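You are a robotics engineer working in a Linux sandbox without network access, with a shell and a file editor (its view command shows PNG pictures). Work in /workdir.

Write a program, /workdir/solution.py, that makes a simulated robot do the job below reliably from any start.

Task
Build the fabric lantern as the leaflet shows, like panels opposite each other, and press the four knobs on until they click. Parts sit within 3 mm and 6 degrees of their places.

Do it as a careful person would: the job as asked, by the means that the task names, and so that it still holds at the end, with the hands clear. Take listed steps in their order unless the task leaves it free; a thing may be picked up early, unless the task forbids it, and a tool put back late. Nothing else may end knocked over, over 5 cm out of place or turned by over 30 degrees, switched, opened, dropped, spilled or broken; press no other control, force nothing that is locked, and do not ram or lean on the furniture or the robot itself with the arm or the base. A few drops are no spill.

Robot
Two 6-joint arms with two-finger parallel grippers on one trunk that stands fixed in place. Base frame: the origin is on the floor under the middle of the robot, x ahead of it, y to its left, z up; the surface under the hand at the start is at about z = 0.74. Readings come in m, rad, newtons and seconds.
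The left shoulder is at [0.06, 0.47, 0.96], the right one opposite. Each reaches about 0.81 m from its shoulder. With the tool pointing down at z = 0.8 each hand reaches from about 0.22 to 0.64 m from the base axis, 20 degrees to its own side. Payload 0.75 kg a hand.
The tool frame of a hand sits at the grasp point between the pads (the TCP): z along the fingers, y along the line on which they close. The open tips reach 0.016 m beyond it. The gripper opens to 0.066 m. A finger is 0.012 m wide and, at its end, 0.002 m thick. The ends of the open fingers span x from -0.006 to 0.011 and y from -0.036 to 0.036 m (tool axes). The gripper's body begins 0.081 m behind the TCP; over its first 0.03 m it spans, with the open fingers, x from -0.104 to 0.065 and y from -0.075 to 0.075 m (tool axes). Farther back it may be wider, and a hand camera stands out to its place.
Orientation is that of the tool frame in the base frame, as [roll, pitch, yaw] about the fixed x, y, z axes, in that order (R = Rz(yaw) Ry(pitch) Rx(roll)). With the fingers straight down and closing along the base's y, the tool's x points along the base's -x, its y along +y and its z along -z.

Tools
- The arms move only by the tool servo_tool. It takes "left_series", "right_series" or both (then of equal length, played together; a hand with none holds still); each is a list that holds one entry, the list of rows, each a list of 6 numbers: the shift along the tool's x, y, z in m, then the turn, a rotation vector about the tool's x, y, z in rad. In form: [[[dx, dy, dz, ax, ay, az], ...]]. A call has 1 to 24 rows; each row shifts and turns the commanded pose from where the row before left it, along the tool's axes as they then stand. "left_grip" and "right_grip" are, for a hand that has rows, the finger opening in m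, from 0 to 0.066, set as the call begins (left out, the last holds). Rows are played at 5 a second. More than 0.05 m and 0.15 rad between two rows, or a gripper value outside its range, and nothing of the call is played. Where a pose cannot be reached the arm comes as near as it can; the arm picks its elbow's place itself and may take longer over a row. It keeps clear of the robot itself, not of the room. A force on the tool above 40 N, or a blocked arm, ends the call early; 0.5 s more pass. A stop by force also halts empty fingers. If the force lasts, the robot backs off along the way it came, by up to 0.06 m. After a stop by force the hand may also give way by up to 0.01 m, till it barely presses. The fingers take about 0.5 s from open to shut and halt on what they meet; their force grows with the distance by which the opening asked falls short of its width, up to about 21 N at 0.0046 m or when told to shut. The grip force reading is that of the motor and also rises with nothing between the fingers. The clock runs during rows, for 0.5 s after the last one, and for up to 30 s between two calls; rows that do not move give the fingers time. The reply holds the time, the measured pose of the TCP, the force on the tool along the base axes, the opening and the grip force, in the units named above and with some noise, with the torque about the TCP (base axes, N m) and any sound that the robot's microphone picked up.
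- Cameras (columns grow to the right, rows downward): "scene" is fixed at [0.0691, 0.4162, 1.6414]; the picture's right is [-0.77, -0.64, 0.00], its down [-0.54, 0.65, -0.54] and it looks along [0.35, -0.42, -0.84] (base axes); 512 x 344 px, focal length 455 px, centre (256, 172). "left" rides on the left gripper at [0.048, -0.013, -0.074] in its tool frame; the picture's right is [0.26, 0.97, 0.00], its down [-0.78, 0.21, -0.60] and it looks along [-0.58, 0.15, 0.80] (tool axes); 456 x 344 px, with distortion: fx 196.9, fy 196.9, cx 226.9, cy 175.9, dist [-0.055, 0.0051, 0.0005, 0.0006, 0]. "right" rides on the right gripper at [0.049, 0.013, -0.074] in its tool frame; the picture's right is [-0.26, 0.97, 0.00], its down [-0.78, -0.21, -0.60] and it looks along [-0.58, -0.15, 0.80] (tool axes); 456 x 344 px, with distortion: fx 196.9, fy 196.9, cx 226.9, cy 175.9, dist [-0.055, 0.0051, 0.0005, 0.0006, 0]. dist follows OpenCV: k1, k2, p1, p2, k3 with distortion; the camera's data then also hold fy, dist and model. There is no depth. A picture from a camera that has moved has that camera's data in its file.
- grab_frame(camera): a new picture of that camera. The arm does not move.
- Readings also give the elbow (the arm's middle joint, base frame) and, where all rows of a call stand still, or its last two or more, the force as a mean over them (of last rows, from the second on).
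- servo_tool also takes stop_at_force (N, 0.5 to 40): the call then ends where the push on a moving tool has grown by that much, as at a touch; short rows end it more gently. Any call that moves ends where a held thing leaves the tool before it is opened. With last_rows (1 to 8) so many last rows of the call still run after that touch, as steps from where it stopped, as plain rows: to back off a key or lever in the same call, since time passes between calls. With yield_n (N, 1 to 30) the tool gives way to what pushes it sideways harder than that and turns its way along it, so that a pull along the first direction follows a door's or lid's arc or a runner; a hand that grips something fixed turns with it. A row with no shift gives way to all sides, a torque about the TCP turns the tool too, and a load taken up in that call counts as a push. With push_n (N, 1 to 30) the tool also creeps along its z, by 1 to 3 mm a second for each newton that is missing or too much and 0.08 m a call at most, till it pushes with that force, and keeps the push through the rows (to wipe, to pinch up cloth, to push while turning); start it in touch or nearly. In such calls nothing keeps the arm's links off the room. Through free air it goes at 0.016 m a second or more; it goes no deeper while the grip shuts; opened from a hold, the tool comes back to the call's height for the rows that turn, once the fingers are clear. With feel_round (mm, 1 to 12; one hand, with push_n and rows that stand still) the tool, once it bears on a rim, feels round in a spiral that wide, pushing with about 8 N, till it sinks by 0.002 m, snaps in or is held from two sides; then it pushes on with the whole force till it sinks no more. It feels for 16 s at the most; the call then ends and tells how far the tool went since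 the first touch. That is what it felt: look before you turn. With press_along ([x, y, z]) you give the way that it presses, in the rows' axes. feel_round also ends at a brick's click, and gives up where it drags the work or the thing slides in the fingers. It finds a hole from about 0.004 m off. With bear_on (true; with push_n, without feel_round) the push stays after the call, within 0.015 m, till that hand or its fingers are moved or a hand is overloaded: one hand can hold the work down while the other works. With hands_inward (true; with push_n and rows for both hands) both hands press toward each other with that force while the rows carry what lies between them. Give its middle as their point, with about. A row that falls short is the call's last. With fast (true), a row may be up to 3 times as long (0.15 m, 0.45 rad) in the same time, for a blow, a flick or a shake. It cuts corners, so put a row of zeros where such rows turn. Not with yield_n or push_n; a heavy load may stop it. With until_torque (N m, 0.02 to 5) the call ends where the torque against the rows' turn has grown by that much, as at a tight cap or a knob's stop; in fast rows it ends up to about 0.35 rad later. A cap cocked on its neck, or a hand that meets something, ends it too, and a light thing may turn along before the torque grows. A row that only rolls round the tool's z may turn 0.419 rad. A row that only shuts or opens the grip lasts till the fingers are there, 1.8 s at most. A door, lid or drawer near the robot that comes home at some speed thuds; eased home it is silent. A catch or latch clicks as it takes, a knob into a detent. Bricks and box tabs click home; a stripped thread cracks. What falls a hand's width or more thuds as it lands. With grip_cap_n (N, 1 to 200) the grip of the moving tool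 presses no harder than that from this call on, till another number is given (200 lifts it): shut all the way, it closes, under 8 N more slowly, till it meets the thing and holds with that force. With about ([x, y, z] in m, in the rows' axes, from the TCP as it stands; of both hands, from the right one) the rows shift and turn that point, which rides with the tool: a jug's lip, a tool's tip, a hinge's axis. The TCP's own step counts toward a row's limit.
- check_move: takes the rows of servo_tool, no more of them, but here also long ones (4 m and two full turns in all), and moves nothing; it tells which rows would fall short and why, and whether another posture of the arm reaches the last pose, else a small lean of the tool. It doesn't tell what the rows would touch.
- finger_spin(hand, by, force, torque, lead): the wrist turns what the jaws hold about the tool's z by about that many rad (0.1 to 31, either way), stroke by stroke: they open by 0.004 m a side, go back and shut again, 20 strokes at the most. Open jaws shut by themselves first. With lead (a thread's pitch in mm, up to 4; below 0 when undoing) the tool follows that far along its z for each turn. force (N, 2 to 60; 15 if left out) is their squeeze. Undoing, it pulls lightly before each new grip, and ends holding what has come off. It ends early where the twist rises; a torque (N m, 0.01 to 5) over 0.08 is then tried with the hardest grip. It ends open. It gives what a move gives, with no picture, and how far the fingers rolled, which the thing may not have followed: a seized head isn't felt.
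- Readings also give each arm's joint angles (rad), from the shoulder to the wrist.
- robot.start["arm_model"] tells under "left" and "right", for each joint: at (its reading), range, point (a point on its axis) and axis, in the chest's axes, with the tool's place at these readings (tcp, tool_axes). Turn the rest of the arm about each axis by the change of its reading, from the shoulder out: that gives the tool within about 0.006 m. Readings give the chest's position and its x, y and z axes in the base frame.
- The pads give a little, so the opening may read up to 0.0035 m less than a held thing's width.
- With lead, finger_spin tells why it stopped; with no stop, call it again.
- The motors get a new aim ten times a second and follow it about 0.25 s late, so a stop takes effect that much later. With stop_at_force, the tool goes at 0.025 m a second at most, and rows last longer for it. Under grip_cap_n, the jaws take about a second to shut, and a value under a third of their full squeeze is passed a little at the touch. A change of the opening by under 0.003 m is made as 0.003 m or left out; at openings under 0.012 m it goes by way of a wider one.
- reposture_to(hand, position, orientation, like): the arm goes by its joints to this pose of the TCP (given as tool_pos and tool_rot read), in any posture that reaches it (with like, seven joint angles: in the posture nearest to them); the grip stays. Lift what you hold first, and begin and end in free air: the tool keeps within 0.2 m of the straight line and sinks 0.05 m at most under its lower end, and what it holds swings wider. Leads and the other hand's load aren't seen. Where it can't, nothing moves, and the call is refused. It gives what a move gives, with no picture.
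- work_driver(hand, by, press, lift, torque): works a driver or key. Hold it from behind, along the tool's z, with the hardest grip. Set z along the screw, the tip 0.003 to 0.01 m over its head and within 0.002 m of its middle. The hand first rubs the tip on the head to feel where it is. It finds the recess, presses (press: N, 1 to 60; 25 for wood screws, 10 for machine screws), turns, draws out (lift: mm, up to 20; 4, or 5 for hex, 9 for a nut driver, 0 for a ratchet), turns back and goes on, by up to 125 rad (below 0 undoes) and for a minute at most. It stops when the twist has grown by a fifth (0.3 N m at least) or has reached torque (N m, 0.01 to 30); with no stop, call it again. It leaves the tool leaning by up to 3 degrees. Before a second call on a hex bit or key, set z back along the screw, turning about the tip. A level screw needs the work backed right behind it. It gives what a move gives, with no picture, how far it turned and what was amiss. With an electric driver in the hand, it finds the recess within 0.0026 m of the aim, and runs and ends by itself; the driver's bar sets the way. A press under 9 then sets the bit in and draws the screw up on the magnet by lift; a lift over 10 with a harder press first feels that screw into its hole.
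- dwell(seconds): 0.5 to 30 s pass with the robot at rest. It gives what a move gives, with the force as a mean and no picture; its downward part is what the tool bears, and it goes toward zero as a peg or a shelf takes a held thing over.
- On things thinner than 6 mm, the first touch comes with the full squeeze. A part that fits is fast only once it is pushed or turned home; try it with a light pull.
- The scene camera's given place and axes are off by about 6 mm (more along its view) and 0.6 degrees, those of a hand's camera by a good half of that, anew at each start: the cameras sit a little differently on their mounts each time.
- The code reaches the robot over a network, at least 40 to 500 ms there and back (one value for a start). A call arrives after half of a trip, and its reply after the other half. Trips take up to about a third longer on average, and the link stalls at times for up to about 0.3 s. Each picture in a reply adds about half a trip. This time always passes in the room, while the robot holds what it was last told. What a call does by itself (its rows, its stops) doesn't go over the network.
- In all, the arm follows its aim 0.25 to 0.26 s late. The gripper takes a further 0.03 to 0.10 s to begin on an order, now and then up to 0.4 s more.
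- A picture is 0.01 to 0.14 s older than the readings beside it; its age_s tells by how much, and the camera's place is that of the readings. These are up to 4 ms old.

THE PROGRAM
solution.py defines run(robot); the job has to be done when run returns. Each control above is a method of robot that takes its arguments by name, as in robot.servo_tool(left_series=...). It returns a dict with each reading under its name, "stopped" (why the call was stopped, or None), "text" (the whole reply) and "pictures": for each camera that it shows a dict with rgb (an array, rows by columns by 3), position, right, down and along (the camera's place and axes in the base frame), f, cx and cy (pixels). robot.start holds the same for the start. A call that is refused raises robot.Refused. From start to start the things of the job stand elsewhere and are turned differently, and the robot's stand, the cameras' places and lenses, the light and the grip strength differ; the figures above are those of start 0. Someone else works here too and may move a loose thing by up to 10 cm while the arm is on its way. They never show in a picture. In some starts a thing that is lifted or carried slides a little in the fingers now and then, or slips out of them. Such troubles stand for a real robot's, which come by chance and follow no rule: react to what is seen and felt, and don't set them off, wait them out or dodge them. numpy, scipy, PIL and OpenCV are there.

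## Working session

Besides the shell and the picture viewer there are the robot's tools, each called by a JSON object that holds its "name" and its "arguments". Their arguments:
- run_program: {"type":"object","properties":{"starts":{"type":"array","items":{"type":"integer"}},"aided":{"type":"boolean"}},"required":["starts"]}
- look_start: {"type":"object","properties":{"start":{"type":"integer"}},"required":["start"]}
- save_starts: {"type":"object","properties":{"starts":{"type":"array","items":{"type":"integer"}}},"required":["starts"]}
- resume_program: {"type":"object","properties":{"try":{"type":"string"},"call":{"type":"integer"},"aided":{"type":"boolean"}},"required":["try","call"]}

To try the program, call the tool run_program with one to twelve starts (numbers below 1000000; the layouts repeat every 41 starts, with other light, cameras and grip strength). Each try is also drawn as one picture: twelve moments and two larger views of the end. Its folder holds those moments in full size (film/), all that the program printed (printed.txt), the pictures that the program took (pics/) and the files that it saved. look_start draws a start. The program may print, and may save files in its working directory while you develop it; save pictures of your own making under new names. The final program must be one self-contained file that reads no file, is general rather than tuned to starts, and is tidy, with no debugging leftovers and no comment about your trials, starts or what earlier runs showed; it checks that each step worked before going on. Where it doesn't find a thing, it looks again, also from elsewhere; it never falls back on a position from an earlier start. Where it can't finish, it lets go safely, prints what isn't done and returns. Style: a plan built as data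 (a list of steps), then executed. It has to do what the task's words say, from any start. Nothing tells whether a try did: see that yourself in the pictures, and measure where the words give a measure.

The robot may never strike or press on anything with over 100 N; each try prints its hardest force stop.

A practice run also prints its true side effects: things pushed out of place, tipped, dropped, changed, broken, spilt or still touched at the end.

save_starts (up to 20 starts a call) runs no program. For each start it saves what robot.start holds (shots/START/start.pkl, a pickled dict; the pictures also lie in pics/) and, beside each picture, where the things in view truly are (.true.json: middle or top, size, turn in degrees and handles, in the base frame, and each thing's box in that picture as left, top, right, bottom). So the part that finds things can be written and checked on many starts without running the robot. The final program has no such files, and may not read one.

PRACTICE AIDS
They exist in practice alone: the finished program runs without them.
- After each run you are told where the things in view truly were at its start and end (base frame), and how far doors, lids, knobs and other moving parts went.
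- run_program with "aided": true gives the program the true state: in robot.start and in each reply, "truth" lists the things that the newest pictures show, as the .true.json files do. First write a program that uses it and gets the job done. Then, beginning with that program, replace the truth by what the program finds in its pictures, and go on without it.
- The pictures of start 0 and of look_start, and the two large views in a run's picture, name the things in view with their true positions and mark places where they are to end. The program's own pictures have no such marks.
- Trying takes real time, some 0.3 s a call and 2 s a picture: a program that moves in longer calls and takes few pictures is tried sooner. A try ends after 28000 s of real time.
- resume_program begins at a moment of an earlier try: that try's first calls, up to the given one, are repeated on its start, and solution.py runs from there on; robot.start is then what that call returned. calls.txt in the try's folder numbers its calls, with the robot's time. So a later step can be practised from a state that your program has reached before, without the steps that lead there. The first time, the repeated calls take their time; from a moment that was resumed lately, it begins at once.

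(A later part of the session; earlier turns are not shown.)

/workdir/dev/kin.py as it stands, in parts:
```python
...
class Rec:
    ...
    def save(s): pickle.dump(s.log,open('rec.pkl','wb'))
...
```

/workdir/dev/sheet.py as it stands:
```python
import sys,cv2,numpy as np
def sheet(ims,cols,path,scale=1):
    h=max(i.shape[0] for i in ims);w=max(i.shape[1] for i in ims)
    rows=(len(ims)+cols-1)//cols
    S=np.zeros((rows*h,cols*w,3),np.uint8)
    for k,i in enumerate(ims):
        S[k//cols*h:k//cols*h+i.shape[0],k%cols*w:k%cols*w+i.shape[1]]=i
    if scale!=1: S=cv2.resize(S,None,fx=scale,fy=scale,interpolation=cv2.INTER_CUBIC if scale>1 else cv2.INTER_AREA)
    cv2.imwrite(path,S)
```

```bash
cd /workdir; cat src/h_planning.py; cat src/e_finding.py
```

```text
# ---------------------------------------------------------------------------------------------- planning

STANDOFF, LIFT, LANE_MARGIN = 0.042, 0.03, 0.014
# Where the lantern may be built: beyond the table's edge, and to the left of the robot's middle.
SITES = [(0.07, -0.07), (0.065, -0.05), (0.09, -0.07), (0.07, -0.09), (0.065, -0.03), (0.11, -0.06)]
Handling = namedtuple("Handling", "width opening entry hover grasps")
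# The grasp is the hand's pose on the thing before the fingers shut, the hold is that pose afterwards.
Carry = namedtuple("Carry", "cost thing arm grasp hold goal")
View = namedtuple("View", "value arm q")


class Goal(namedtuple("Goal", "cost local host", defaults=[None])):
    """A place for a thing: in a host's frame, or in the robot's where there is none."""

    @property
    def pose(self):
        return self.host.pose @ self.local if self.host else self.local


def grasps(height, yaws, leans, rolls=(0,), out=0):
    """Hand poses in a thing's frame, each with a cost for its slant. Angles are in degrees here."""
    return [(min(abs(lean) / 25, 3) ** 2 + (roll / 25) ** 2,
             turn_z(np.radians(yaw)) @ pose((0, out * MM, height * MM)) @ turn_x(np.radians(roll))
             @ turn_y(-np.radians(lean)) @ TOOL_DOWN @ inv(GRIP_POINT))
            for yaw, lean, roll in itertools.product(range(0, 360, 360 // yaws), leans, rolls)]


# In mm: the width between the fingers, their opening around it, and the heights above its seat
# at which the part begins to enter and at which it is clear of everything.
HANDLING = {
    BASE: Handling(45, 60, 0, 0, [grasp for out in (-45.5, 45.5)
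                                  for grasp in grasps(22, 4, range(-24, 25, 8), range(-18, 19, 9), out)]),
    CUP: Handling(44, 62, 6, 20, grasps(14, 18, range(-30, 41, 10))),
    CANDLE: Handling(36, 56, 17, 31, grasps(30, 18, range(-30, 51, 10))),
    POST: Handling(18, 34, 16, 30, [(cost + extra, T) for height, extra in ((130, 1.5), (105, 0))
                                    for cost, T in grasps(height, 4, range(-45, 81, 5))]),
    RED_PANEL: Handling(5, 24, 140, 173, grasps(130, 2, range(-50, 51, 5))),
    TOP: Handling(10, 34, 19, 33, grasps(44, 2, range(-24, 25, 6), range(-30, 31, 6))),
    KNOB: Handling(21.6, 40, 6.5, 20.5, grasps(9.5, 18, range(-32, 41, 8))),
}
HANDLING[CREAM_PANEL] = HANDLING[RED_PANEL]
FALLEN_GRASPS = {
    kind: [grasp for height in heights for grasp in grasps(height, yaws, range(-156, 157, 6))]
    for kind, yaws, heights in ((CUP, 2, [10]), (CANDLE, 2, [22]), (KNOB, 2, [8]), (POST, 4, [45, 75, 105, 130]))}
# How a fallen part may be let go: aslant so that it tips upright, else on its side, else upside down as it was.
RELEASES = {kind: [Goal(cost, resting(kind, turn_y(slant)))
                   for cost, slant in ((6, 0.35), (20, QUARTER), (26, 1.88), (45, np.pi))]
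            for kind in (CUP, CANDLE, KNOB)}
RELEASES[POST] = [Goal(25, T) for T in POSTURES[POST][0] @ [turn_z(side * QUARTER) for side in range(4)]]
PRESSING = Handling(0, 0, 0, 0, grasps(20.4, 18, range(-18, 19, 6), range(-12, 13, 12)))


def turnings(kind, T):
    """The poses in which a thing looks the same as at T."""
    count = kind.folds or 18
    return [T @ turn_z(2 * np.pi * k / count) for k in range(count)]


def ways_to_grasp(kind, T, handling, whim):
    """Costs, grasps and holds for a thing at the pose T. A lying thing rolls to suit the fingers."""
    if tilt(T) < 1:
        spins, holds = [(0, whim * RANDOM.random() * (kind.folds == 0))], handling.grasps
    elif is_lying(T):
        spins, holds = [(20 * angle**2, angle) for angle in np.linspace(-0.54, 0.54, 5)], FALLEN_GRASPS[kind]
    else:
        spins, holds = [(0, angle) for angle in np.arange(9) * np.pi / 9], FALLEN_GRASPS[kind]
    ways = [(cost + extra + whim * RANDOM.random(), turn_z(angle) @ hold, hold)
            for extra, angle in spins for cost, hold in holds]
    return [(cost, grasp, hold) for cost, grasp, hold in ways if (T @ grasp)[2, 2] < 0]


def reach_to(point):
    """How far a point lies from the nearer shoulder, as seen from above."""
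    return min(norm((point - shoulder(side))[:2]) for side in (1, -1))


def lift_of(thing):
    """How far a thing has to rise straight up to leave what it stands in."""
    if thing.parent is None:
        return 0
    return HANDLING[thing.kind].hover * MM if thing.parent.kind is BASE else LIFT


def stations(T, rise):
    """The hand's poses around a grasp at T: backed off along the fingers, and raised with the thing."""
    return [T, up(rise) @ T, T @ up(-STANDOFF), T @ up(-STANDOFF / 2), up(rise / 2) @ T]


def strain(q):
    """A cost for postures in which the arm is hard to steer."""
    if not within_limits(q):
        return np.inf
    straight_elbow, straight_wrist = max(0.95 - q[2], 0) / 0.35, max(0.6 - q[4], 0) / 0.3
    return 2 * straight_elbow**2 + (q[3] / 0.7) ** 2 + straight_wrist**2 + (q[5] / 2.5) ** 2


def by_pose(function):
    """Remembers the results of function(arm, T, rise)."""
    known = {}

    def remembered(arm, T, rise):
        key = arm, rise, (T.round(5) + 0.0).tobytes()
        if key not in known:
            known[key] = function(arm, T, rise)
        return known[key]
    return remembered


def plan_carry(world, thing, goals, hover, slid=False, whim=0.0, handling=None, start=None, beside=()):
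    """The cheapest way for one arm to bring the thing from where it is, or from start, to one of the goals; or None.

    With whim, chance has a say and less room will do, so that a second attempt differs from the first.
    """
    handling, room = handling or HANDLING[thing.kind], Room(world, [*world.bodies(thing), *beside])
    lift, start = lift_of(thing), thing.pose if start is None else start

    @by_pose
    def awkward(arm, T, rise):
        cost = strain(arm.solve(T)) if T[2, 2] < 0 else np.inf
        return cost if cost == np.inf else max(cost, *(strain(arm.solve(S)) for S in stations(T, rise)[1:3]))

    @by_pose
    def crowded(arm, T, rise):
        spare = np.full(3, MARGIN)
        for S in stations(T, rise):
            spare = np.minimum(spare, arm.spare(room, arm.solve(S), MARGIN, handling.opening * MM))
            if np.any(spare < -whim * MM * np.array([1.5, 3, 3])):
                return np.inf
        return 3 * ((1 - spare / MARGIN) ** 2).sum()

    options, best = [], Carry(np.inf, *[None] * 5)
    for arm, (cost, grasp, hold) in itertools.product(world.arms, ways_to_grasp(thing.kind, start, handling, whim)):
        cost += awkward(arm, start @ grasp, lift)
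        if cost < np.inf and (tilt(start) < 1 or crowded(arm, start @ grasp, lift) < np.inf):
            options += [Carry(cost + goal.cost + awkward(arm, goal.pose @ hold, hover), thing, arm, grasp, hold, goal)
                        for goal in goals]
    for option in sorted(options, key=lambda carry: carry.cost):
        cost, _, arm, grasp, hold, goal = option
        if cost >= best.cost:
            break
        stops = [(start @ grasp, lift), (goal.pose @ hold, hover)]
        stops += [(between(start, goal.pose, share) @ hold, 0) for share in (0.5, 0.25, 0.75) if slid]
        for stop in stops:
            cost += crowded(arm, *stop) if cost < best.cost else 0
        if cost < best.cost:
            best = option._replace(cost=cost)
    return best if best.arm else None


def building_sites(table_edge):
    """Poses for the base, the best first, with its x axis pointing away from the left arm."""
    places = np.add(SITES, (max(table_edge, 0.22), 0))
    places = sorted(places, key=lambda place: max(norm(place - shoulder(-1)[:2]), 0.5))
    return [on_table(x, y, np.arctan2(y - shoulder(1)[1], x - shoulder(1)[0])) for x, y in places]


def blocks(body, base, goal, margin):
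    """Whether the base would draw near the body, to within the margin, as it slides to the goal."""
    gaps = [gap(body, Body(BASE, between(base.pose, goal, share)), margin + 0.006) for share in np.linspace(0, 1, 14)]
    return min(gaps) < min(margin, gaps[0] - 2 * MM)


def plan_slide(world, base, sites, part_way, whim):
    """The carry that slides the base past the racks to a site, the earlier the better, or part of the way."""
    turns = [(rank, abs(heading(inv(base.pose) @ T)), T)
             for rank, site in enumerate(sites) for T in turnings(BASE, site)]
    goals = [Goal(3 * rank + turn, T) for rank, turn, T in turns if turn < 1.6]
    for cost, T, _ in 6 * goals[:2] if part_way else ():
        aside = pose((*RANDOM.normal(0, 0.03, 2), 0))
        goals.append(Goal(cost + 15, aside @ between(base.pose, T, RANDOM.uniform(0.3, 0.8))))
    goals = [goal for goal in goals
             if not any(blocks(rack.body, base, goal.pose, LANE_MARGIN) for rack in world.all(*RIDERS))]
    return plan_carry(world, base, goals, 0, slid=True, whim=whim)


def next_spot(guess, misses):
    """The likeliest place of a hole near the guess, given the places at which it was missed; in mm."""
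    spots = guess + list(itertools.product(np.linspace(-4, 4, 33), repeat=2))
    odds = np.exp(-((spots - guess) ** 2).sum(1) / 4)
    for miss in misses:
        odds *= 1 - 0.7 * np.exp(-((spots - miss) ** 2).sum(1) / 1.5)
    return spots[odds.argmax()]


def plan_view(world, arms, points, worth, distances, bodies=None):
    """The arm and posture that show most of the points; worth(eye) rates each point from a camera's place.

    The bodies stand for the other arm where that is going to move.
    """
    others = {arm: world.bodies(arm.other.hand) + (bodies or arm.other.bodies()) for arm in arms}
    rooms = {arm: Room(world, others[arm], arm.room().floor) for arm in arms}

    def better(best, arm, q):
        if strain(q) > 9:
            return best
        fingers = arm.bodies(q)[0]
        camera = fingers.pose @ arm.camera.local
        values = worth(camera[:3, 3]) / (1 + 0.15 * np.sqrt(abs(q - arm.q) @ LEVERS))
        if values.sum() <= best.value or fingers.pose[0, 3] > 0.57 or camera[0, 3] < 0.15:
            return best
        pixels, shows = in_view(arm.picture, camera, [fingers, *others[arm]], points)
        value = values @ (shows * (0.6 + 0.4 * arm.picture.shows(pixels, 40)))
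        return View(value, arm, q) if value > best.value and min(arm.spare(rooms[arm], q, 0.03)) > 0.025 else best

    best, wanted = View(0, None, None), worth(None) + 0.1
    for arm in arms:
        best = better(best, arm, arm.q) if bodies else best
        for target in RANDOM.choice(points, 600 if bodies else 150, p=wanted / wanted.sum()):
            best = better(best, arm, view_of(arm, target, RANDOM.uniform(*distances)))
    for _ in range(150 if bodies else 40):
        if best.arm:
            best = better(best, best.arm, best.q + RANDOM.normal(0, 0.025, 6) / LEVERS)
    return best.arm, best.q


def view_of(arm, target, distance):
    """A random posture in which the arm's camera faces the target."""
    outward = target - shoulder(arm.side)
    yaw = np.arctan2(outward[1], outward[0])
    turn = turn_z(yaw + RANDOM.normal(0, 0.6)) @ turn_y(RANDOM.uniform(-1.7, 0.1)) @ TOOL_DOWN
    sight = unit(np.array([RANDOM.normal(0, 0.2), RANDOM.normal(-0.15, 0.2), 1]))
    target_from_hand = apply(arm.camera.local, distance * sight)
    return arm.solve(pose(target) @ turn @ turn_z(RANDOM.normal(0, 0.7)) @ pose(-target_from_hand))


# ---------------------------------------------------------------------------------------- finding things

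KIT = {TOP: 1, BASE: 1, POST_RACK: 1, PANEL_RACK: 1, CUP: 1, CANDLE: 1, KNOB: 4}
RIDERS = {POST_RACK: [Body(POST, pose((x * MM, 0, RACK_TOP * MM))) for x in (-78, -26, 26, 78)],
          PANEL_RACK: [Body(kind, pose((x * MM, 0, 6 * MM), (0, 0, QUARTER)))
                       for kind, x in zip(2 * PANELS, (-72, -24, 24, 72))]}
AREA = np.array([[0.17, -0.66], [0.70, 0.56]])
GRID = np.array([[(x, y, TABLE) for y in np.arange(*AREA[:, 1], 0.025)] for x in np.arange(*AREA[:, 0], 0.025)])
CELLS = GRID.reshape(-1, 3)
BRINK = np.array([[(x, y, TABLE) for y in np.arange(-0.25, 0.15, 0.025)] for x in np.arange(0.2, 0.34, 0.004)])


def resting(kind, turn):
    """The pose in which a kind rests when turned so, with the middle of its body above the origin."""
    centred = turn @ pose(-kind.solids[0].middle)
    return up(-apply(centred, kind.solids[0].corners)[:, 2].min()) @ centred


POSTURES = {kind: [resting(kind, turn_y(quarters * QUARTER)) for quarters in ways]
            for kind, ways in ((POST, [1]), (CANDLE, [0, 1]), (CUP, [0, 1, 2]), (KNOB, [0, 1, 2]))}


class Template:
    """A resting shape in rough: groups of points of one material each, and a ring of table around them."""

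    def __init__(self, kind, rest):
        self.kind, self.rest = kind, rest
        steps = np.linspace(-1, 1, 40) * (kind.radius + 0.012)
        spots = np.array(list(itertools.product(steps, steps, [0]))) + apply(rest, kind.middle) * [1, 1, 0]
        near, _, material, _, rough = cast([Body(kind, up(-50) @ rest)], spots - [0, 0, 50])
        inner = spots[near > 0] + np.outer(50 - 50 / near[near > 0], [0, 0, 1])
        groups = [(m, inner[material[near > 0] == m]) for m in set(material[(near > 0) & (~rough | is_lying(rest))])]
        for rider in {rider for rider, _ in RIDERS.get(kind, ())}:
            groups.append((rider.solids[-1].material, [T[:3, 3] + [0, 0, z * MM] for z in range(70, 130, 5)
                                                       for other, T in RIDERS[kind] if other is rider]))
        distance = cdist(spots[:, :2], inner[:, :2])
        ring = np.flatnonzero(abs(distance.min(1) - 0.006 - 0.04 * kind.radius) < 0.002 + 0.02 * kind.radius)
        ring = RANDOM.choice(ring, 24, replace=False)
        raised = spots[ring] + inner[distance[ring].argmin(1)] * [0, 0, 1]
        self.points = np.vstack([spots[ring], raised, *(RANDOM.choice(points, 24) for _, points in groups)])
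        self.materials = np.repeat([GREEN, GREEN, *(m for m, _ in groups)], 24)

    @staticmethod
    def placed(points, places):
        """Points of the shape when it lies at places, each given as x, y and yaw."""
        turned = (points[..., 0] + 1j * points[..., 1]) * np.exp(1j * places[..., 2])
        return np.stack(np.broadcast_arrays(turned.real + places[..., 0], turned.imag + places[..., 1],
                                            points[..., 2] + TABLE), -1)

    def score(self, picture, camera, free, area, places):
        pixels = picture.project(np.float32(apply(inv(camera), self.placed(self.points, places[:, None]))))
        cue, bare = picture.cue(self.materials, pixels), sample(picture.cues[GREEN], pixels)
        cue = np.where(self.materials == GREEN, cue, 0.1 + 0.7 * cue + 0.2 * (1 - bare))
        cue = np.where(picture.shows(pixels) & (sample(free, pixels) > 0), cue, 0.35).reshape(len(places), -1, 24)
        ring, groups = cue[:, :2].max(1).mean(1), cue[:, 2:].mean(2)
        inside = np.all((places[:, :2] > area[0]) & (places[:, :2] < area[1]), 1)
        return inside * ring**0.4 * groups.prod(1) ** (0.6 / groups.shape[1])

    def guesses(self, picture, camera, free, area, most):
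        """Poses in the area at which the shape covers free pixels of its colour, the best first."""
        material = self.kind.solids[0].material
        near_table = cv2.dilate(np.uint8(picture.cues[GREEN] > 0.6), np.ones((21, 21)))
        pixels = np.argwhere((picture.cues[material] > 0.6) & free & near_table)[:, ::-1]
        if len(pixels) < 12:
            return
        rays = picture.rays(RANDOM.choice(pixels, 2000)) @ camera[:3, :3].T
        places = np.outer(RANDOM.uniform(-np.pi, np.pi, 2000), [0, 0, 1])
        anchors = self.placed(RANDOM.choice(self.points[self.materials == material], 2000), places) - camera[:3, 3]
        places[:, :2] = (rays * (anchors[:, 2:] / np.minimum(rays[:, 2:], -1e-3)) - anchors)[:, :2]
        scores = self.score(picture, camera, free, area, places)
        for _ in range(most):
            if scores.max() < 0.4:
                return
            place = places[scores.argmax()]
            scores[norm((places - place)[:, :2], axis=1) < 0.025] = 0
            for width in (0.2, 0.15, 0.1, 0.06, 0.03):
                tries = place + width * RANDOM.normal(size=(100, 3)) * [self.kind.radius, self.kind.radius, 1]
                tries[0] = place
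                results = self.score(picture, camera, free, area, tries)
                place = tries[results > results.max() - 0.01].mean(0)
            if results.max() > 0.52:
                yield on_table(*place) @ self.rest


def groove_clues(picture, camera, bodies, T):
    """For each side of a post: +1 where a dark groove shows, -1 where the side is plain, else 0."""
    strips = MM * np.array([[9.2, y, z] for z in range(15, 136, 8) for y in np.linspace(-6, 6, 9)])
    clues = np.zeros(4)
    for side in range(4):
        pixels, shows = in_view(picture, camera, bodies, apply(T @ turn_z(side * QUARTER), strips))
        pixels = pixels.reshape(-1, 9, 2)[shows.reshape(-1, 9).all(1)]
        if len(pixels) > 4:
            across = unit(pixels[-1, 4] - pixels[0, 4])[::-1] * [1, -1]
            if abs((pixels[:, -1] - pixels[:, 0]) @ across).mean() > 5.5:
                light = sample(picture.cues[LIGHT], pixels).mean(0)
                clues[side] = np.sign(min(light[:3].max(), light[6:].max()) - light[3:6].min() - 0.13)
    return clues


def mark_clue(picture, bodies):
    """Up to +1 where the first body's flame or dark hole shows as it should, down to -1 where it does not."""
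    kind, X = bodies[0]
    rings = lathe((1, 44), (1, 50)) if kind is CANDLE else lathe((2, -0.3), (7.5, -0.3))
    without_mark = Body(Kind(kind.name, 0, kind.solids[0]), X)
    pixels, shows = in_view(picture, np.eye(4), [without_mark, *bodies[1:]], apply(X, rings * MM))
    if kind is CANDLE:
        return np.mean(shows * (2 * sample(picture.cues[BRASS] + picture.cues[PALE], pixels) - 1))
    if kind is KNOB and shows.all() and cv2.contourArea(np.float32(pixels[16:])) > 50:
        hole, rim = sample(picture.rgb[..., 0], pixels).reshape(2, -1).mean(1)
        return np.clip((0.8 - hole / rim) / 0.2, -1, 1)
    return 0


def fabric_clue(picture, camera, bodies, T):
    """Up to +1 where a panel's fabric shows red, down to -1 where it shows cream."""
    spots = MM * np.array(list(itertools.product(range(-24, 25, 12), (-1, 1), range(30, 115, 14))))
    pixels, shows = in_view(picture, camera, bodies, apply(T, spots))
    if shows.sum() < 10 or cv2.contourArea(cv2.convexHull(np.float32(pixels[shows]))) < 150:
        return 0
    return (sample(picture.cues[RED], pixels[shows]) - sample(picture.cues[CREAM], pixels[shows])).mean()
```

```bash
cd /workdir; cat src/f_world.py; sed -n '/def lose\|def drop\|slipped out/,+3p' src/g_arm.py; grep -n "slipped out" -B16 src/g_arm.py
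```

```text
# ------------------------------------------------------------------------------------------------- world

class World:
    """All frames with their joint covariance, and the things that are known to be there."""

    def __init__(self):
        self.covariance = np.zeros((0, 0))
        self.frames, self.things, self.arms = [], [], []
        self.templates = [Template(kind, np.eye(4)) for kind in KIT]
        self.templates += [Template(kind, rest) for kind, rests in POSTURES.items() for rest in rests if is_lying(rest)]
        self.lost_around = {}
        self.unseen = np.ones(len(CELLS))
        self.is_table, self.is_paper = np.zeros((2, len(CELLS)), bool)
        self.leaflet, self.brink_votes = CELLS[:0], np.zeros(len(BRINK))
        self.looks = 0

    def allot(self, frame, deviation):
        slot = slice(len(self.covariance), len(self.covariance) + len(deviation))
        self.covariance = np.pad(self.covariance, (0, len(deviation)))
        self.covariance[slot, slot] = np.diag(np.square(deviation))
        self.frames.append(frame)
        return slot

    def fade(self, frame, keep):
        self.covariance[frame.slot] *= keep
        self.covariance[:, frame.slot] *= keep

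    def add(self, kind, parent, local, deviation, about=None):
        thing = Thing(self, kind, parent, local, np.zeros(6))
        thing.loosen(deviation, about)
        self.things.append(thing)
        return thing

    def forget(self, thing):
        """Gives a thing up as lost; the search for it will begin around its last place."""
        self.things = [other for other in self.things if not other.rides_on(thing)]
        self.lost_around[thing.kind] = np.clip(thing.middle[:2] + [[-0.13], [0.13]], AREA[0], AREA[1] - 0.05)
        self.unseen = np.maximum(self.unseen, 0.1 + np.exp(-(norm((CELLS - thing.middle)[:, :2], axis=1) / 0.13) ** 2))

    def all(self, *kinds):
        return [thing for thing in self.things if thing.kind in kinds]

    def bodies(self, *leave_out):
        return [thing.body for thing in self.things if not any(map(thing.rides_on, leave_out))]

    def relation(self, frame, viewer):
        """The frame's pose as the viewer has it, that pose's slopes by the state, and its covariance."""
        H = adjoint(inv(frame.pose)) @ (frame.motion() - viewer.motion())
        return inv(viewer.pose) @ frame.pose, H, H @ self.covariance @ H.T

    def absorb(self, frame, camera, match):
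        """The Kalman update for a measured pose of the frame in the camera."""
        floor = np.diag(np.repeat([0.0005 * norm(match.pose[:3, 3]), 0.001], 3) ** 2)
        information = np.linalg.solve(np.eye(6) + match.information @ floor, match.information)
        total = np.zeros(len(self.covariance))
        for _ in range(3):
            X, H, S = self.relation(frame, camera)
            gain = self.covariance @ H.T @ np.linalg.solve(np.eye(6) + information @ S, information)
            change = gain @ (twist_of(inv(X) @ match.pose) + H @ total) - total
            total += change
            for each in self.frames:
                each.correct(change[each.slot])
            if abs(change).max() < 0.004:
                break
        self.covariance -= gain @ (H @ self.covariance)
        self.covariance = (self.covariance + self.covariance.T) / 2

    def scene(self, arm, leave_out=None):
        """All that the arm's camera may see."""
        return [t.body for t in self.things if t is not leave_out] + arm.bodies()[:1] + arm.other.bodies()

    def matcher(self, arm, picture, kind, leave_out=None, riders=()):
        back = inv(arm.camera.pose)
        return Matcher(picture, kind, [Body(k, back @ T) for k, T in self.scene(arm, leave_out)], riders)

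    def track(self, arm, picture, thing):
        """Measures a known thing anew, or counts a miss where it should show and does not."""
        if thing.kind in PANELS and not thing.identified:
            self.read_fabric(arm, picture, thing)
        if thing.posture_unknown and not thing.parent:
            self.read_posture(arm, picture, thing)
        X, _, S = self.relation(thing, arm.camera)
        matcher = self.matcher(arm, picture, thing.kind, thing)
        searches = 3 if thing.holder else 1
        match = matcher.fit(X, S, searches)
        if match is None or match.count < 6:
            return
        if match.quality < 0.8 and not thing.seat:
            play, about = thing.play(6, 0.07)
            A = adjoint(inv(thing.pose) @ about) * play
            wider = matcher.fit(X, S + A @ A.T, searches)
            needed = max(0.75, match.quality + max(0.15, 4 / min(wider.count, match.count)))
            if wider.quality > needed and wider.share > 0.3 and wider.colour > 0.4:
                thing.loosen(play, about)
                match = wider
        if match.quality > 0.6 + 0.2 * (match.share < 0.3) and match.colour > 0.2:
            self.absorb(thing, arm.camera, match)
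            thing.seen, thing.sightings, thing.misses = self.looks, thing.sightings + 1, 0
            if thing.kind is POST and not thing.identified and not thing.posture_unknown:
                self.read_grooves(arm, picture, thing)
        elif match.colour < (0.35 if match.share > 0.5 else 0.15 * (match.count > 25)):
            there, _, gone = matcher.likeness(X)
            thing.misses += 2 if gone > there + 0.5 else 0.5 if there < 0.4 else 0.2

    def read_posture(self, arm, picture, thing):
        """Weighs the ways in which a fallen thing may lie by the edges, colours and marks that bear them out."""
        middle, camera = apply(thing.pose, thing.kind.solids[0].middle), arm.camera.pose
        if norm(middle - camera[:3, 3]) > 0.18 + 1.5 * thing.kind.radius:
            return
        yaws = bearing(thing.likeliest) + np.linspace(0, 2 * np.pi, 2 if thing.kind is POST else 16, endpoint=False)
        support = up(RACK_TOP * MM * (thing.kind is POST and middle[2] > TABLE + RACK_TOP * MM))
        poses = [support @ on_table(*middle[:2], yaw) @ rest for rest in POSTURES[thing.kind]
                 for yaw in (yaws if is_lying(rest) else [0])]
        matcher, votes = self.matcher(arm, picture, thing.kind, thing), []
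        for T in poses:
            A = adjoint(inv(T) @ pose(middle)) * spread(3, 1, 0.01, 0.1 * is_lying(T))
            match = matcher.fit(inv(camera) @ T, A @ A.T)
            if match is None or match.share < 0.7:
                return
            as_expected = tilt(inv(T) @ thing.likeliest) < 0.55
            votes.append(match.count * (match.quality - 0.6) + 50 * matcher.likeness(match.pose)[1]
                         + 16 * mark_clue(picture, matcher.bodies(match.pose)) + 6 * as_expected)
        thing.posture_votes.append(votes)
        best = poses[np.sum(thing.posture_votes, 0).argmax()]
        thing.attach(None, spread(3, 0.1, 0.001, 0.15 * is_lying(best)), best, pose(middle))
        thing.fallen = thing.posture_unknown or tilt(best) > 1

    def read_fabric(self, arm, picture, panel):
        panel.clues += fabric_clue(picture, arm.camera.pose, self.scene(arm), panel.pose)
        if abs(panel.clues[0]) > 0.2:
            panel.kind = RED_PANEL if panel.clues[0] > 0 else CREAM_PANEL
        panel.identified = abs(panel.clues[0]) > 0.9

    def read_grooves(self, arm, picture, post):
        clues = post.clues + groove_clues(picture, arm.camera.pose, self.scene(arm), post.pose)
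        turns = max(range(4), key=lambda k: np.roll(clues, -k) @ [1, 1, -1, -1])
        post.rename_sides(turn_z(turns * QUARTER))
        post.clues = np.roll(clues, -turns)
        post.identified = min(post.clues[:2] - post.clues[2:]) > 0

    def unexplained(self, arm, picture, margin=3):
        """A mask of the pixels that show nothing known."""
        grid = np.dstack(np.meshgrid(*(np.arange(1.5, size, 4) for size in picture.size)))
        near = cast(self.matcher(arm, picture, None).others, picture.rays(grid.reshape(-1, 2)))[0]
        free = cv2.resize(np.uint8(near == 0).reshape(grid.shape[:2]), picture.size, interpolation=cv2.INTER_NEAREST)
        return cv2.erode(free, np.ones((margin, margin)))

    def admit(self, arm, picture, kind, T):
        """Adds a thing near the guessed pose if the picture bears it out. A post may lie on top of a rack."""
        if kind is POST and any(gap(Body(kind, T), rack.body, 0) < -3 * MM for rack in self.all(*RIDERS)):
            sight = arm.camera.pose[:3, 3] - apply(T, kind.middle)
            T = pose(sight * RACK_TOP * MM / sight[2]) @ T
        deviation = spread(3 + 0.06 * kind.radius / MM, 0.1, 0.001, 0.1 * (kind.folds > 0 or is_lying(T)))
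        about = pose(apply(T, kind.middle))
        A, H = adjoint(inv(T) @ about) * deviation, adjoint(inv(T)) @ arm.camera.motion()
        matcher = self.matcher(arm, picture, kind, riders=RIDERS.get(kind, ()))
        X = inv(arm.camera.pose) @ T
        S = H @ self.covariance @ H.T + 100 * A @ A.T
        sideways = matcher.slopes(X, np.array([kind.middle] * 2), np.eye(2))
        held = np.vstack([sideways / norm(sideways @ A, axis=1)[:, None], 10 * adjoint(T)[5]])
        S -= S @ held.T @ np.linalg.solve(np.eye(3) + held @ S @ held.T, held @ S)
        match = matcher.fit(X, (S + S.T) / 2)
        least_outline, least_in_all = (max(0.87 - 0.004 * self.looks, 0.75), 1.42) if kind in RIDERS else (0.7, 1.6)
        if match is None or match.colour < least_outline or match.share < 0.5:
            return False
        within, around, _ = matcher.likeness(match.pose)
        if within + match.colour < least_in_all or around < 0.65:
            return False
        if any(gap(Body(kind, T), t.body, 0) < -8 * MM or norm(t.middle - about[:3, 3]) < 0.018 for t in self.things):
            return False
        thing = self.add(kind, None, T, 10 * deviation * [1, 1, 0.1, 0.1, 0.1, 0.5], about)
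        self.absorb(thing, arm.camera, match)
        thing.seen, thing.sightings = self.looks, 1
        if kind in self.lost_around and kind in POSTURES:
            thing.tumble(thing.pose)
        for rider, local in RIDERS.get(kind, ()):
            lean = [0, 0, 0, 0.05 * (rider in PANELS), 0, 0]
            self.add(rider, thing, local, spread(1.2, 0.3, 0.004, 0.02) + lean)
        return True

    def discover(self, arm, picture):
        """Searches a picture for what is missing. A lost thing may be lying, and gets a second search nearby."""
        free = None
        for template, nearby in itertools.product(self.templates, (True, False)):
            kind, missing = template.kind, KIT.get(template.kind, 4) - len(self.all(template.kind))
            if missing > 0 and (kind in self.lost_around or not (nearby or is_lying(template.rest))):
                free = self.unexplained(arm, picture) if free is None else free
                area = self.lost_around[kind] if nearby else AREA
                for T in template.guesses(picture, arm.camera.pose, free, area, missing + 2):
                    if missing and self.admit(arm, picture, kind, T):
                        missing, free = missing - 1, None

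    def observe(self, arm, picture):
        self.looks += 1
        if arm.opening > 15 * MM:
            X, _, S = self.relation(arm.hand, arm.camera)
            match = Matcher(picture, finger_shapes(FINGER_EDGES, arm.opening, False), []).fit(X, S)
            if match and match.colour > 0.4:
                arm.finger_looks += 1
                self.absorb(arm.hand, arm.camera, match._replace(information=match.information / arm.finger_looks))
        eye = arm.camera.pose[:3, 3]
        for thing in sorted(self.things, key=lambda t: norm(t.middle - eye) / t.kind.radius):
            self.track(arm, picture, thing)
        for thing in self.things:
            built_in = any(part.seat and part.rides_on(thing) for part in self.things)
            in_rack = thing.kind in RIDERS or thing.parent
            patience = min(1 + 2 * thing.sightings, 6) if in_rack else min(thing.sightings, 2)
            if thing.misses >= patience and not built_in and not thing.holder:
                self.forget(thing)
        self.discover(arm, picture)
        self.map_table(arm, picture)

    def map_table(self, arm, picture):
        eye, brink = arm.camera.pose[:3, 3], BRINK.reshape(-1, 3)
        pixels, shows = in_view(picture, arm.camera.pose, self.scene(arm), brink)
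        votes = (sample(picture.cues[GREEN], pixels) - 0.3) * shows / norm(brink - eye, axis=1) ** 2
        self.brink_votes = 0.95 * self.brink_votes + votes.reshape(len(BRINK), -1).sum(1)
        pixels, shows = in_view(picture, arm.camera.pose, self.scene(arm), CELLS)
        sharp, green = shows * sharpness(eye, CELLS), sample(picture.cues[GREEN], pixels)
        self.unseen *= 1 - sharp
        self.is_table |= shows & (green > 0.8)
        self.is_table &= (sharp < 0.5) | (green > 0.1)
        self.is_paper |= shows & (sample(picture.cues[WHITE], pixels) > 0.7)
        paper = np.uint8(self.is_paper & ~self.is_table & (CELLS[:, 0] > 0.55)).reshape(GRID.shape[:2])
        self.leaflet = GRID[cv2.morphologyEx(paper, cv2.MORPH_OPEN, np.ones((1, 3))) > 0]

    def shows_bare(self, arm, body):
        """Whether the arm's last picture shows bare table under and around a body; the map is corrected if not."""
        spots = apply(body.pose, RANDOM.choice(body.kind.points, 200)) + RANDOM.uniform(-0.012, 0.012, (200, 3))
        spots[:, 2] = TABLE
        pixels, shows = in_view(arm.picture, arm.camera.pose, self.scene(arm), spots)
        hidden = sample(np.float32(self.unexplained(arm, arm.picture, 9)), pixels) < 1
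        bare = np.mean(shows & ~hidden & (sample(arm.picture.cues[GREEN], pixels) < 0.2)) < 0.04
        self.is_table &= bare | (cdist(CELLS, spots).min(1) > 0.03)
        return bare

    @property
    def covered(self):
        """Which cells lie amid the table but under something."""
        table = np.uint8(self.is_table).reshape(GRID.shape[:2])
        whole = cv2.morphologyEx(table, cv2.MORPH_CLOSE, np.ones((1, 15)), borderValue=0)
        return (whole > table).ravel() & ~self.is_paper

    @property
    def table_edge(self):
        """The x at which the table begins."""
        return BRINK[np.cumsum(self.brink_votes - 1e-6).argmin(), 0, 0]


def sharpness(eye, cells):
    """The chance that a small thing on these cells of the table is noticed from the eye."""
    return np.clip(2.2 - 4 * norm(cells - eye, axis=1), 0, 0.75)


class Room:
    """What a moving arm has to keep clear of: bodies, its stand, a floor, side walls and the leaning leaflet."""

    def __init__(self, world, bodies, floor=TABLE):
        self.bodies, self.floor, self.leaflet = [*bodies, Body(STAND, on_table(0, 0))], floor, world.leaflet[:, :2]
        self.middles = np.array([apply(T, kind.middle) for kind, T in self.bodies])
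        self.radii = np.array([kind.radius for kind, _ in self.bodies])

    def clearance(self, body, enough):
        points = apply(body.pose, body.kind.points)
        enough = min(enough, points[:, 2].min() - self.floor, SIDE_WALL - abs(points[:, 1]).max())
        feet = points[:, :2] - np.outer(points[:, 2] - TABLE, [0.55, 0])
        enough = min(enough, cdist(feet[feet[:, 0] > 0.53], self.leaflet).min(initial=1) - 0.015)
        distances = norm(self.middles - apply(body.pose, body.kind.middle), axis=1) - self.radii - body.kind.radius
        for number in np.flatnonzero(distances < max(enough, 0)):
            enough = gap(body, self.bodies[number], enough)
        return enough
    def drop(self):
        """A thing that slips out right above the hole that it comes from or goes to is first looked for there."""
        thing, self.held = self.held, None
        hole = next((hole for hole in self.holes if hole.host and norm((hole.pose - thing.pose)[:2, 3]) < 0.01), None)
        raise Trouble(f"the {thing.kind.name} slipped out of the fingers")

    def take_command(self):
        """Sets the commanded pose outright, since rows only shift it."""
168-            if cut_short:
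169-                self.take_command()
170-            if self.held and self.opening < self.held_opening / 2:
171-                self.drop()
172-            if cut_short and np.any(rows):
173-                raise Trouble(f"the {self.name} arm was stopped: {reply['stopped'] or 'out of reach'}")
174-
175-    def drop(self):
176-        """A thing that slips out right above the hole that it comes from or goes to is first looked for there."""
177-        thing, self.held = self.held, None
178-        hole = next((hole for hole in self.holes if hole.host and norm((hole.pose - thing.pose)[:2, 3]) < 0.01), None)
179-        if hole:
180-            thing.attach(hole.host, spread(1, 3, 0.02, 0.02 * (thing.kind.folds > 0)), hole.local)
181-            thing.sightings = 1
182-        else:
183-            self.world.forget(thing)
184:        raise Trouble(f"the {thing.kind.name} slipped out of the fingers")
```

View /workdir/runs/042_start228/film.png

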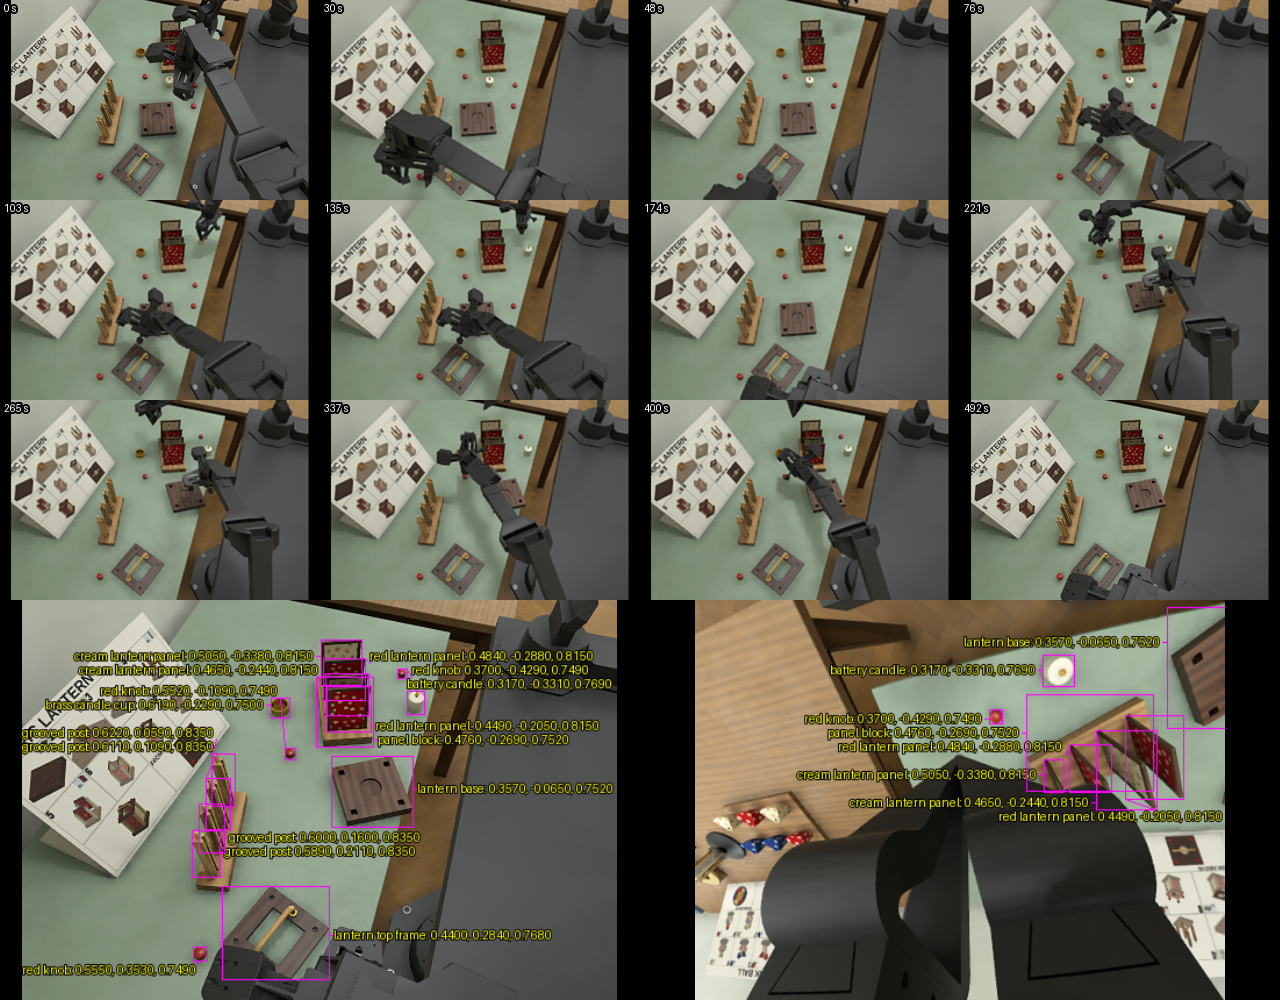

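```bash
cd /workdir; ls dev; cat dev/wrap.py; cat dev/ov.py | head -40; awk '$2>200' runs/042_start228/calls.txt | head -60 | tr '\n' ';'; ls runs/042_start228/pics/*.png | wc -l;  ls runs/042_start228/pics/*.png | xargs -n1 basename | tr '\n' ' '
```

```text
aim.py
aim2.py
aim3.py
aim4.py
att.py
bench.sh
bias.py
build.sh
cal1.pkl
cal1.py
cal2.py
cal3.py
collect.py
colour.py
crops.py
d1.py
d2.py
d3.py
d4.py
d5.py
d6.py
d7.py
dims.py
e1.py
e10.py
e11.py
e2.py
e3.py
e4.py
e5.py
e6.py
e7.py
e8.py
e9.py
ed.py
edges.pkl
ends.py
fall.py
fin.py
fing.pkl
fing.py
groove.py
ins.sh
k2.py
kin.py
kinsim.py
lag.py
lag2.py
ld.py
lg.sh
moved.py
mv.py
ov.py
pecks.py
plot.py
post_test.py
q1.py
q10.py
q11.py
q12.py
q13.py
q14.py
q15.py
q16.py
q17.py
q2.py
q3.py
q4.py
q5.py
q6.py
q7.py
q8.py
q9.py
res_drop.py
rg.py
rig1.py
rig2.py
rig3.py
rightmap.py
rp.py
s.sh
sheet.py
slide.py
src_027
src_029
src_030
src_032
src_033
src_038
src_039
sum.sh
t1.py
t2.py
t3.py
t4.py
tools.py
tr.py
truth.py
vis0.py
wrap.py
x20.py


# ==== dev wrapper ====
import pickle,sys,time,os,traceback
np.set_printoptions(suppress=True,linewidth=220,precision=1)
D=dict(t=0,n=0,depth=0,rec=[],b=None,pic=0,moves=[],truth=[]);FITS=[]
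def log(*a): print('%6.1f c%d'%(D['t'],D['n']),' '*D['depth'],*a,flush=True)
def strip(o): return {k:({h:{a:b for a,b in d.items() if a!='rgb'} for h,d in v.items()} if k=='pictures' and v else v) for k,v in o.items()}
class Rec:
    def __init__(s,robot): s.r=robot;s.start=robot.start;s.Refused=robot.Refused;D['rec'].append(('start',{},robot.start))
    def __getattr__(s,n):
        def f(**k):
            o=getattr(s.r,n)(**k);D['n']+=1;D['t']=o.get('t',D['t']);D['rec'].append((n,k,strip(o)));D['last']=o
            if o.get('truth'): D['truth']=o['truth']
            for line in o['text'].split('\n'):
                if any(x in line.lower() for x in('click','thud','sound','out of reach','stopped','heard','microphone','left the')): log('TEXT',line[:260])
            if o.get('stopped'): log('STOPPED',o['stopped'])
            return o
        return f
def short(x):
    if isinstance(x,Thing): return x.kind.name+str((x.middle*1e3).round())
    if isinstance(x,Carry): return '%s %s cost %.1f lean %.0f goal %s'%(short(x.thing),x.arm.name,x.cost,180-np.degrees(tilt(x.grasp)),(x.goal.pose[:3,3]*1e3).round())
    if isinstance(x,(Arm,Kind)): return x.name
    if isinstance(x,Seat): return x.kind.name+str(x.local[:3,3]*1e3)
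    if isinstance(x,(int,float,str,bool)): return str(x)
    return ''
def trace(c,*names):
    for n in names:
        if not hasattr(c,n): continue
        def mk(n,f,static):
            def g(*a,**k):
                log('>'+n,*[short(x) for x in a]);D['depth']+=1
                try: return f(*a,**k)
                finally: D['depth']-=1
            return staticmethod(g) if static else g
        setattr(c,n,mk(n,getattr(c,n),isinstance(c.__dict__[n],staticmethod)))
def after(c,n):
    def deco(h):
        f=getattr(c,n)
        setattr(c,n,lambda *a,**k:h(f,*a,**k))
    return deco
def offs():
    if 'ins' not in D: return ''
    th,base,local=D['ins'];return 'OFF %s'%(twist_of(inv(base.pose@local)@th.pose)*1e3)
@after(Builder,'__init__')
def _(f,s,*a): D['b']=s;f(s,*a)
@after(Builder,'insert')
def _(f,s,th,base,local,*a,**k): D['ins']=th,base,local;return f(s,th,base,local,*a,**k)
@after(Builder,'place')
def _(f,s,*a):
    try: return f(s,*a)
    finally: D.pop('ins',0)
@after(Matcher,'refine')
def _(f,s,*a):
    m=f(s,*a);s.all.append((m,s.last));return m
@after(Matcher,'fit')
def _(f,s,*a,**k):
    s.all=[];m=f(s,*a,**k)
    if m: o,ok=next(l for x,l in s.all if x is m);FITS.append((s.kind,m,o,ok*o.weights.sum()/o.weights>.6,s.picture.project(apply(m.pose,o.points))))
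    return m
def overlay(rgb,fits,s=2):
    im=cv2.resize((255*(rgb[...,::-1]/255.)**.75).astype('u1'),None,fx=s,fy=s,interpolation=cv2.INTER_CUBIC)
    for k,m,o,f,px in fits:
        for u,ok,mat in zip(px,f,o.materials):
            cv2.circle(im,tuple(int(round(x)) for x in((u+.5)*s-.5)),1,((255,255,0) if mat==LIGHT else (0,255,0)) if ok else (255,0,255),-1)
        cv2.putText(im,'%s %.2f'%(k.name[:3],m.quality),tuple(int(x) for x in px.mean(0)*s),0,.45,(0,255,255))
    return im
@after(World,'track')
def _(f,s,arm,p,th):
    n=len(FITS);f(s,arm,p,th)
    if FITS[n:]:
        best=max(FITS[n:],key=lambda x:x[1].quality);D['shown'].append(best)
        D['q'].append('%s%s%s:%s'%('*'*bool(th.holder),th.kind.name[:3] if 'rack' not in th.kind.name else 'RK','' if th.seen==s.looks else '!','/'.join('%.0f'%(100*x[1].quality) for x in FITS[n:])))
@after(World,'admit')
def _(f,s,*a):
    n=len(s.things);r=f(s,*a)
    if r: log('FOUND',short(s.things[n]),'tilt %.0f'%np.degrees(tilt(s.things[n].pose)));D['shown'].append(FITS[-1])
    return r
@after(Arm,'see')
def _(f,s,d):
    FITS.clear();D['q']=[];D['shown']=[];f(s,d)
    log('look',s.name[0],offs(),' '.join(D['q']))
    if not D.get('quiet'): cv2.imwrite('o%04d%s.jpg'%(D['n'],s.name[0]),overlay(d['rgb'],D['shown']),[1,88])
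@after(Builder,'look_at_load')
def _(f,s,*a):
    f(s,*a)
    if 'ins' in D: log('again',offs(),*D['q'][-2:])
@after(Arm,'send')
def _(f,s,rows,**k):
    q0=s.q
    try: f(s,rows,**k)
    finally:
        o=D['last'];log('move',s.name[0],len(rows),(s.hand.pose@GRIP_POINT)[:3,3]*1e3,'F',np.array(o[s.name+'_wrist_force']),'open %.1f'%(s.opening*1e3),offs() if s.held else '')
@after(Arm,'drive')
def _(f,s,corners,pace,learning,**k):
    st=([s.q]+list(corners))[-2];f(s,corners,pace,learning,**k)
    D['moves'].append((s.side,st,corners[-1],s.command,s.q,learning==0,pace,s.held and s.held.kind.name,D['n'],s.way,learning))
trace(Builder,'scan','examine','survey','seize','let_go','set_aside','put_back','carry_over','bring_base','clear_work_space','fit','insert','press','withdraw','post_watcher')
trace(Arm,'park','push','take_command','drop');trace(World,'forget')
def shared():
    S={k:v for k,v in globals().items() if isinstance(v,(Kind,type)) and getattr(v,'__module__',None)==Kind.__module__}
    S.update({'seat %s %s'%(a.kind.name,(a.local.round(3)+0.).tolist()):a for st in ALL for a in st.arguments if isinstance(a,Seat)});return S
def dump(b,name):
    ids={id(v):k for k,v in shared().items()};ids[id(b.world.templates)]='templates'
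    class P(pickle.Pickler):
        def persistent_id(s,o):
            if isinstance(o,Rec): return 'robot'
            if isinstance(o,np.ndarray) and o.dtype==np.float32 and o.size>1e5: return 'none'
            return ids.get(id(o))
    P(open(name,'wb')).dump(b)
def undump(name,robot):
    S=shared();S.update(robot=robot,none=None,templates=World().templates)
    class U(pickle.Unpickler):
        def persistent_load(s,k): return S[k]
    D['b']=U(open(name,'rb')).load();return D['b']
ALL=list(PLAN);_co=carry_out
def carry_out(b,step):
    log('=====',step.text);dump(b,'ck%d.pkl'%D['n']);return _co(b,step)
def resume(runname,call,first,last=None):
    i=lambda t:next(k for k,s in enumerate(ALL) if t in s.text)
    PLAN[:]=ALL[i(first):i(last)+1]+ALL[-1:] if last else ALL[i(first):]
    def init(s,r): s.__dict__=undump('/workdir/runs/%s/ck%d.pkl'%(runname,call),r).__dict__;D['b']=s;D['n']=call
    Builder.__init__=init
_run=run
def run(robot):
    out=sys.stdout;sys.stdout=open('log.txt','w');t=time.time()
    try: _run(Rec(robot))
    except Exception: traceback.print_exc(file=sys.stdout)
    finally:
        log('real %.0f cpu %.0f'%(time.time()-t,time.process_time()));pickle.dump((D['rec'],D['moves']),open('rec2.pkl','wb'));sys.stdout=out
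LIMIT=[3000]
@after(Arm,'call')
def _(f,s,*a,**k):
    if D['t']>LIMIT[0]: raise RuntimeError('time cap')
    return f(s,*a,**k)
import sys,glob,cv2;sys.path.insert(0,'/workdir/dev')
from sheet import sheet
ims=[]
for a in sys.argv[1:]:
    if 'start' in a: run=a;continue
    n,*c=a.split(':');im=cv2.imread(glob.glob(f'{run if run[0]==chr(47) else "/workdir/runs/"+run}/o{int(n):04d}*.jpg')[0])
    if c:
        x,y,r=map(int,c);im=cv2.resize(cv2.getRectSubPix(im,(2*r,2*r),(x,y)),(480,480),interpolation=cv2.INTER_CUBIC)
    cv2.putText(im,n,(5,20),0,.7,(0,0,255),2);ims.append(im)
big=ims[0].shape[1]>500
sheet(ims,min(len(ims),2 if big and len(ims)<5 else 3),'/workdir/v/a.png',(1 if len(ims)==1 else .8 if len(ims)<5 else .55) if big else 1)
93 200.5 s servo_tool;94 204.7 s servo_tool;95 206.1 s servo_tool;96 207.9 s servo_tool;97 209.8 s servo_tool;98 209.8 s grab_frame;99 211.4 s servo_tool;100 214.2 s servo_tool;101 214.3 s grab_frame;102 217.3 s servo_tool;103 218.8 s servo_tool;104 221.1 s servo_tool;105 221.9 s reposture_to;106 226.0 s servo_tool;107 226.1 s grab_frame;108 230.8 s servo_tool;109 230.9 s grab_frame;110 236.1 s servo_tool;111 236.2 s grab_frame;112 238.6 s servo_tool;113 238.7 s grab_frame;114 240.6 s servo_tool;115 240.7 s grab_frame;116 243.1 s servo_tool;117 243.2 s grab_frame;118 247.4 s servo_tool;119 247.5 s grab_frame;120 250.2 s servo_tool;121 250.3 s grab_frame;122 252.2 s servo_tool;123 252.3 s grab_frame;124 254.4 s servo_tool;125 254.5 s grab_frame;126 256.7 s servo_tool;127 256.8 s grab_frame;128 260.4 s servo_tool;129 260.5 s grab_frame;130 265.3 s servo_tool;131 265.4 s grab_frame;132 267.7 s servo_tool;133 267.8 s grab_frame;134 270.8 s servo_tool;135 270.9 s grab_frame;136 273.9 s servo_tool;137 274.0 s grab_frame;138 277.0 s servo_tool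;139 277.1 s grab_frame;140 279.8 s servo_tool;141 279.9 s grab_frame;142 284.8 s servo_tool;143 284.9 s grab_frame;144 291.0 s servo_tool;145 293.4 s servo_tool;146 293.4 s grab_frame;147 298.6 s servo_tool;148 298.7 s grab_frame;149 300.6 s servo_tool;150 300.7 s grab_frame;151 302.9 s servo_tool;152 303.0 s grab_frame;105
000_left.png 000_right.png 000_scene.png 005_right.png 007_left.png 011_left.png 014_right.png 016_right.png 019_right.png 021_left.png 024_left.png 026_right.png 029_left.png 031_left.png 034_left.png 037_left.png 040_right.png 044_right.png 047_right.png 049_right.png 053_right.png 061_right.png 067_right.png 071_right.png 079_right.png 084_right.png 089_right.png 092_right.png 099_right.png 104_right.png 107_right.png 110_left.png 112_left.png 122_left.png 125_right.png 132_right.png 134_right.png 137_right.png 139_right.png 141_right.png 143_right.png 145_right.png 148_right.png 150_right.png 152_right.png 154_right.png 156_right.png 159_right.png 161_right.png 163_right.png 165_right.png 167_right.png 170_left.png 172_right.png 175_right.png 178_right.png 180_right.png 182_left.png 184_left.png 186_right.png 188_left.png 191_right.png 193_right.png 195_right.png 199_left.png 202_right.png 204_right.png 206_right.png 208_right.png 210_right.png 213_left.png 215_left.png 217_right.png 219_right.png 221_left.png 223_right.png 226_right.png 229_left.png 231_right.png 233_right.png 237_left.png 239_left.png 241_left.png 243_right.png 245_right.png 247_right.png 250_left.png 252_right.png 254_right.png 256_left.png 258_right.png 260_right.png 262_right.png 265_right.png 267_left.png 269_left.png 271_left.png 273_left.png 275_right.png 277_right.png 279_left.png 282_right.png 284_right.png 286_right.png 288_right.png 
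```

```bash
cd /workdir; cat > dev/mont.py <<'E'
import sys,glob,os
from PIL import Image, ImageDraw
d='runs/'+sys.argv[1];lo,hi=int(sys.argv[2]),int(sys.argv[3]);s=float(sys.argv[4]) if len(sys.argv)>4 else .8
ps=[p for p in sorted(glob.glob(d+'/pics/*.png'),key=lambda p:int(os.path.basename(p).split('_')[0])) if lo<=int(os.path.basename(p).split('_')[0])<=hi]
w,h=int(456*s),int(344*s);c=min(len(ps),int(1600//w))
M=Image.new('RGB',(w*c,h*((len(ps)+c-1)//c)))
for i,p in enumerate(ps):
    im=Image.open(p).convert('RGB').resize((w,h),Image.LANCZOS); ImageDraw.Draw(im).text((4,4),os.path.basename(p),fill=(255,255,0)); M.paste(im,(w*(i%c),h*(i//c)))
M.save('/workdir/v/a.png')
E
python dev/mont.py 042_start228 132 167
```

```text
(no output)
```

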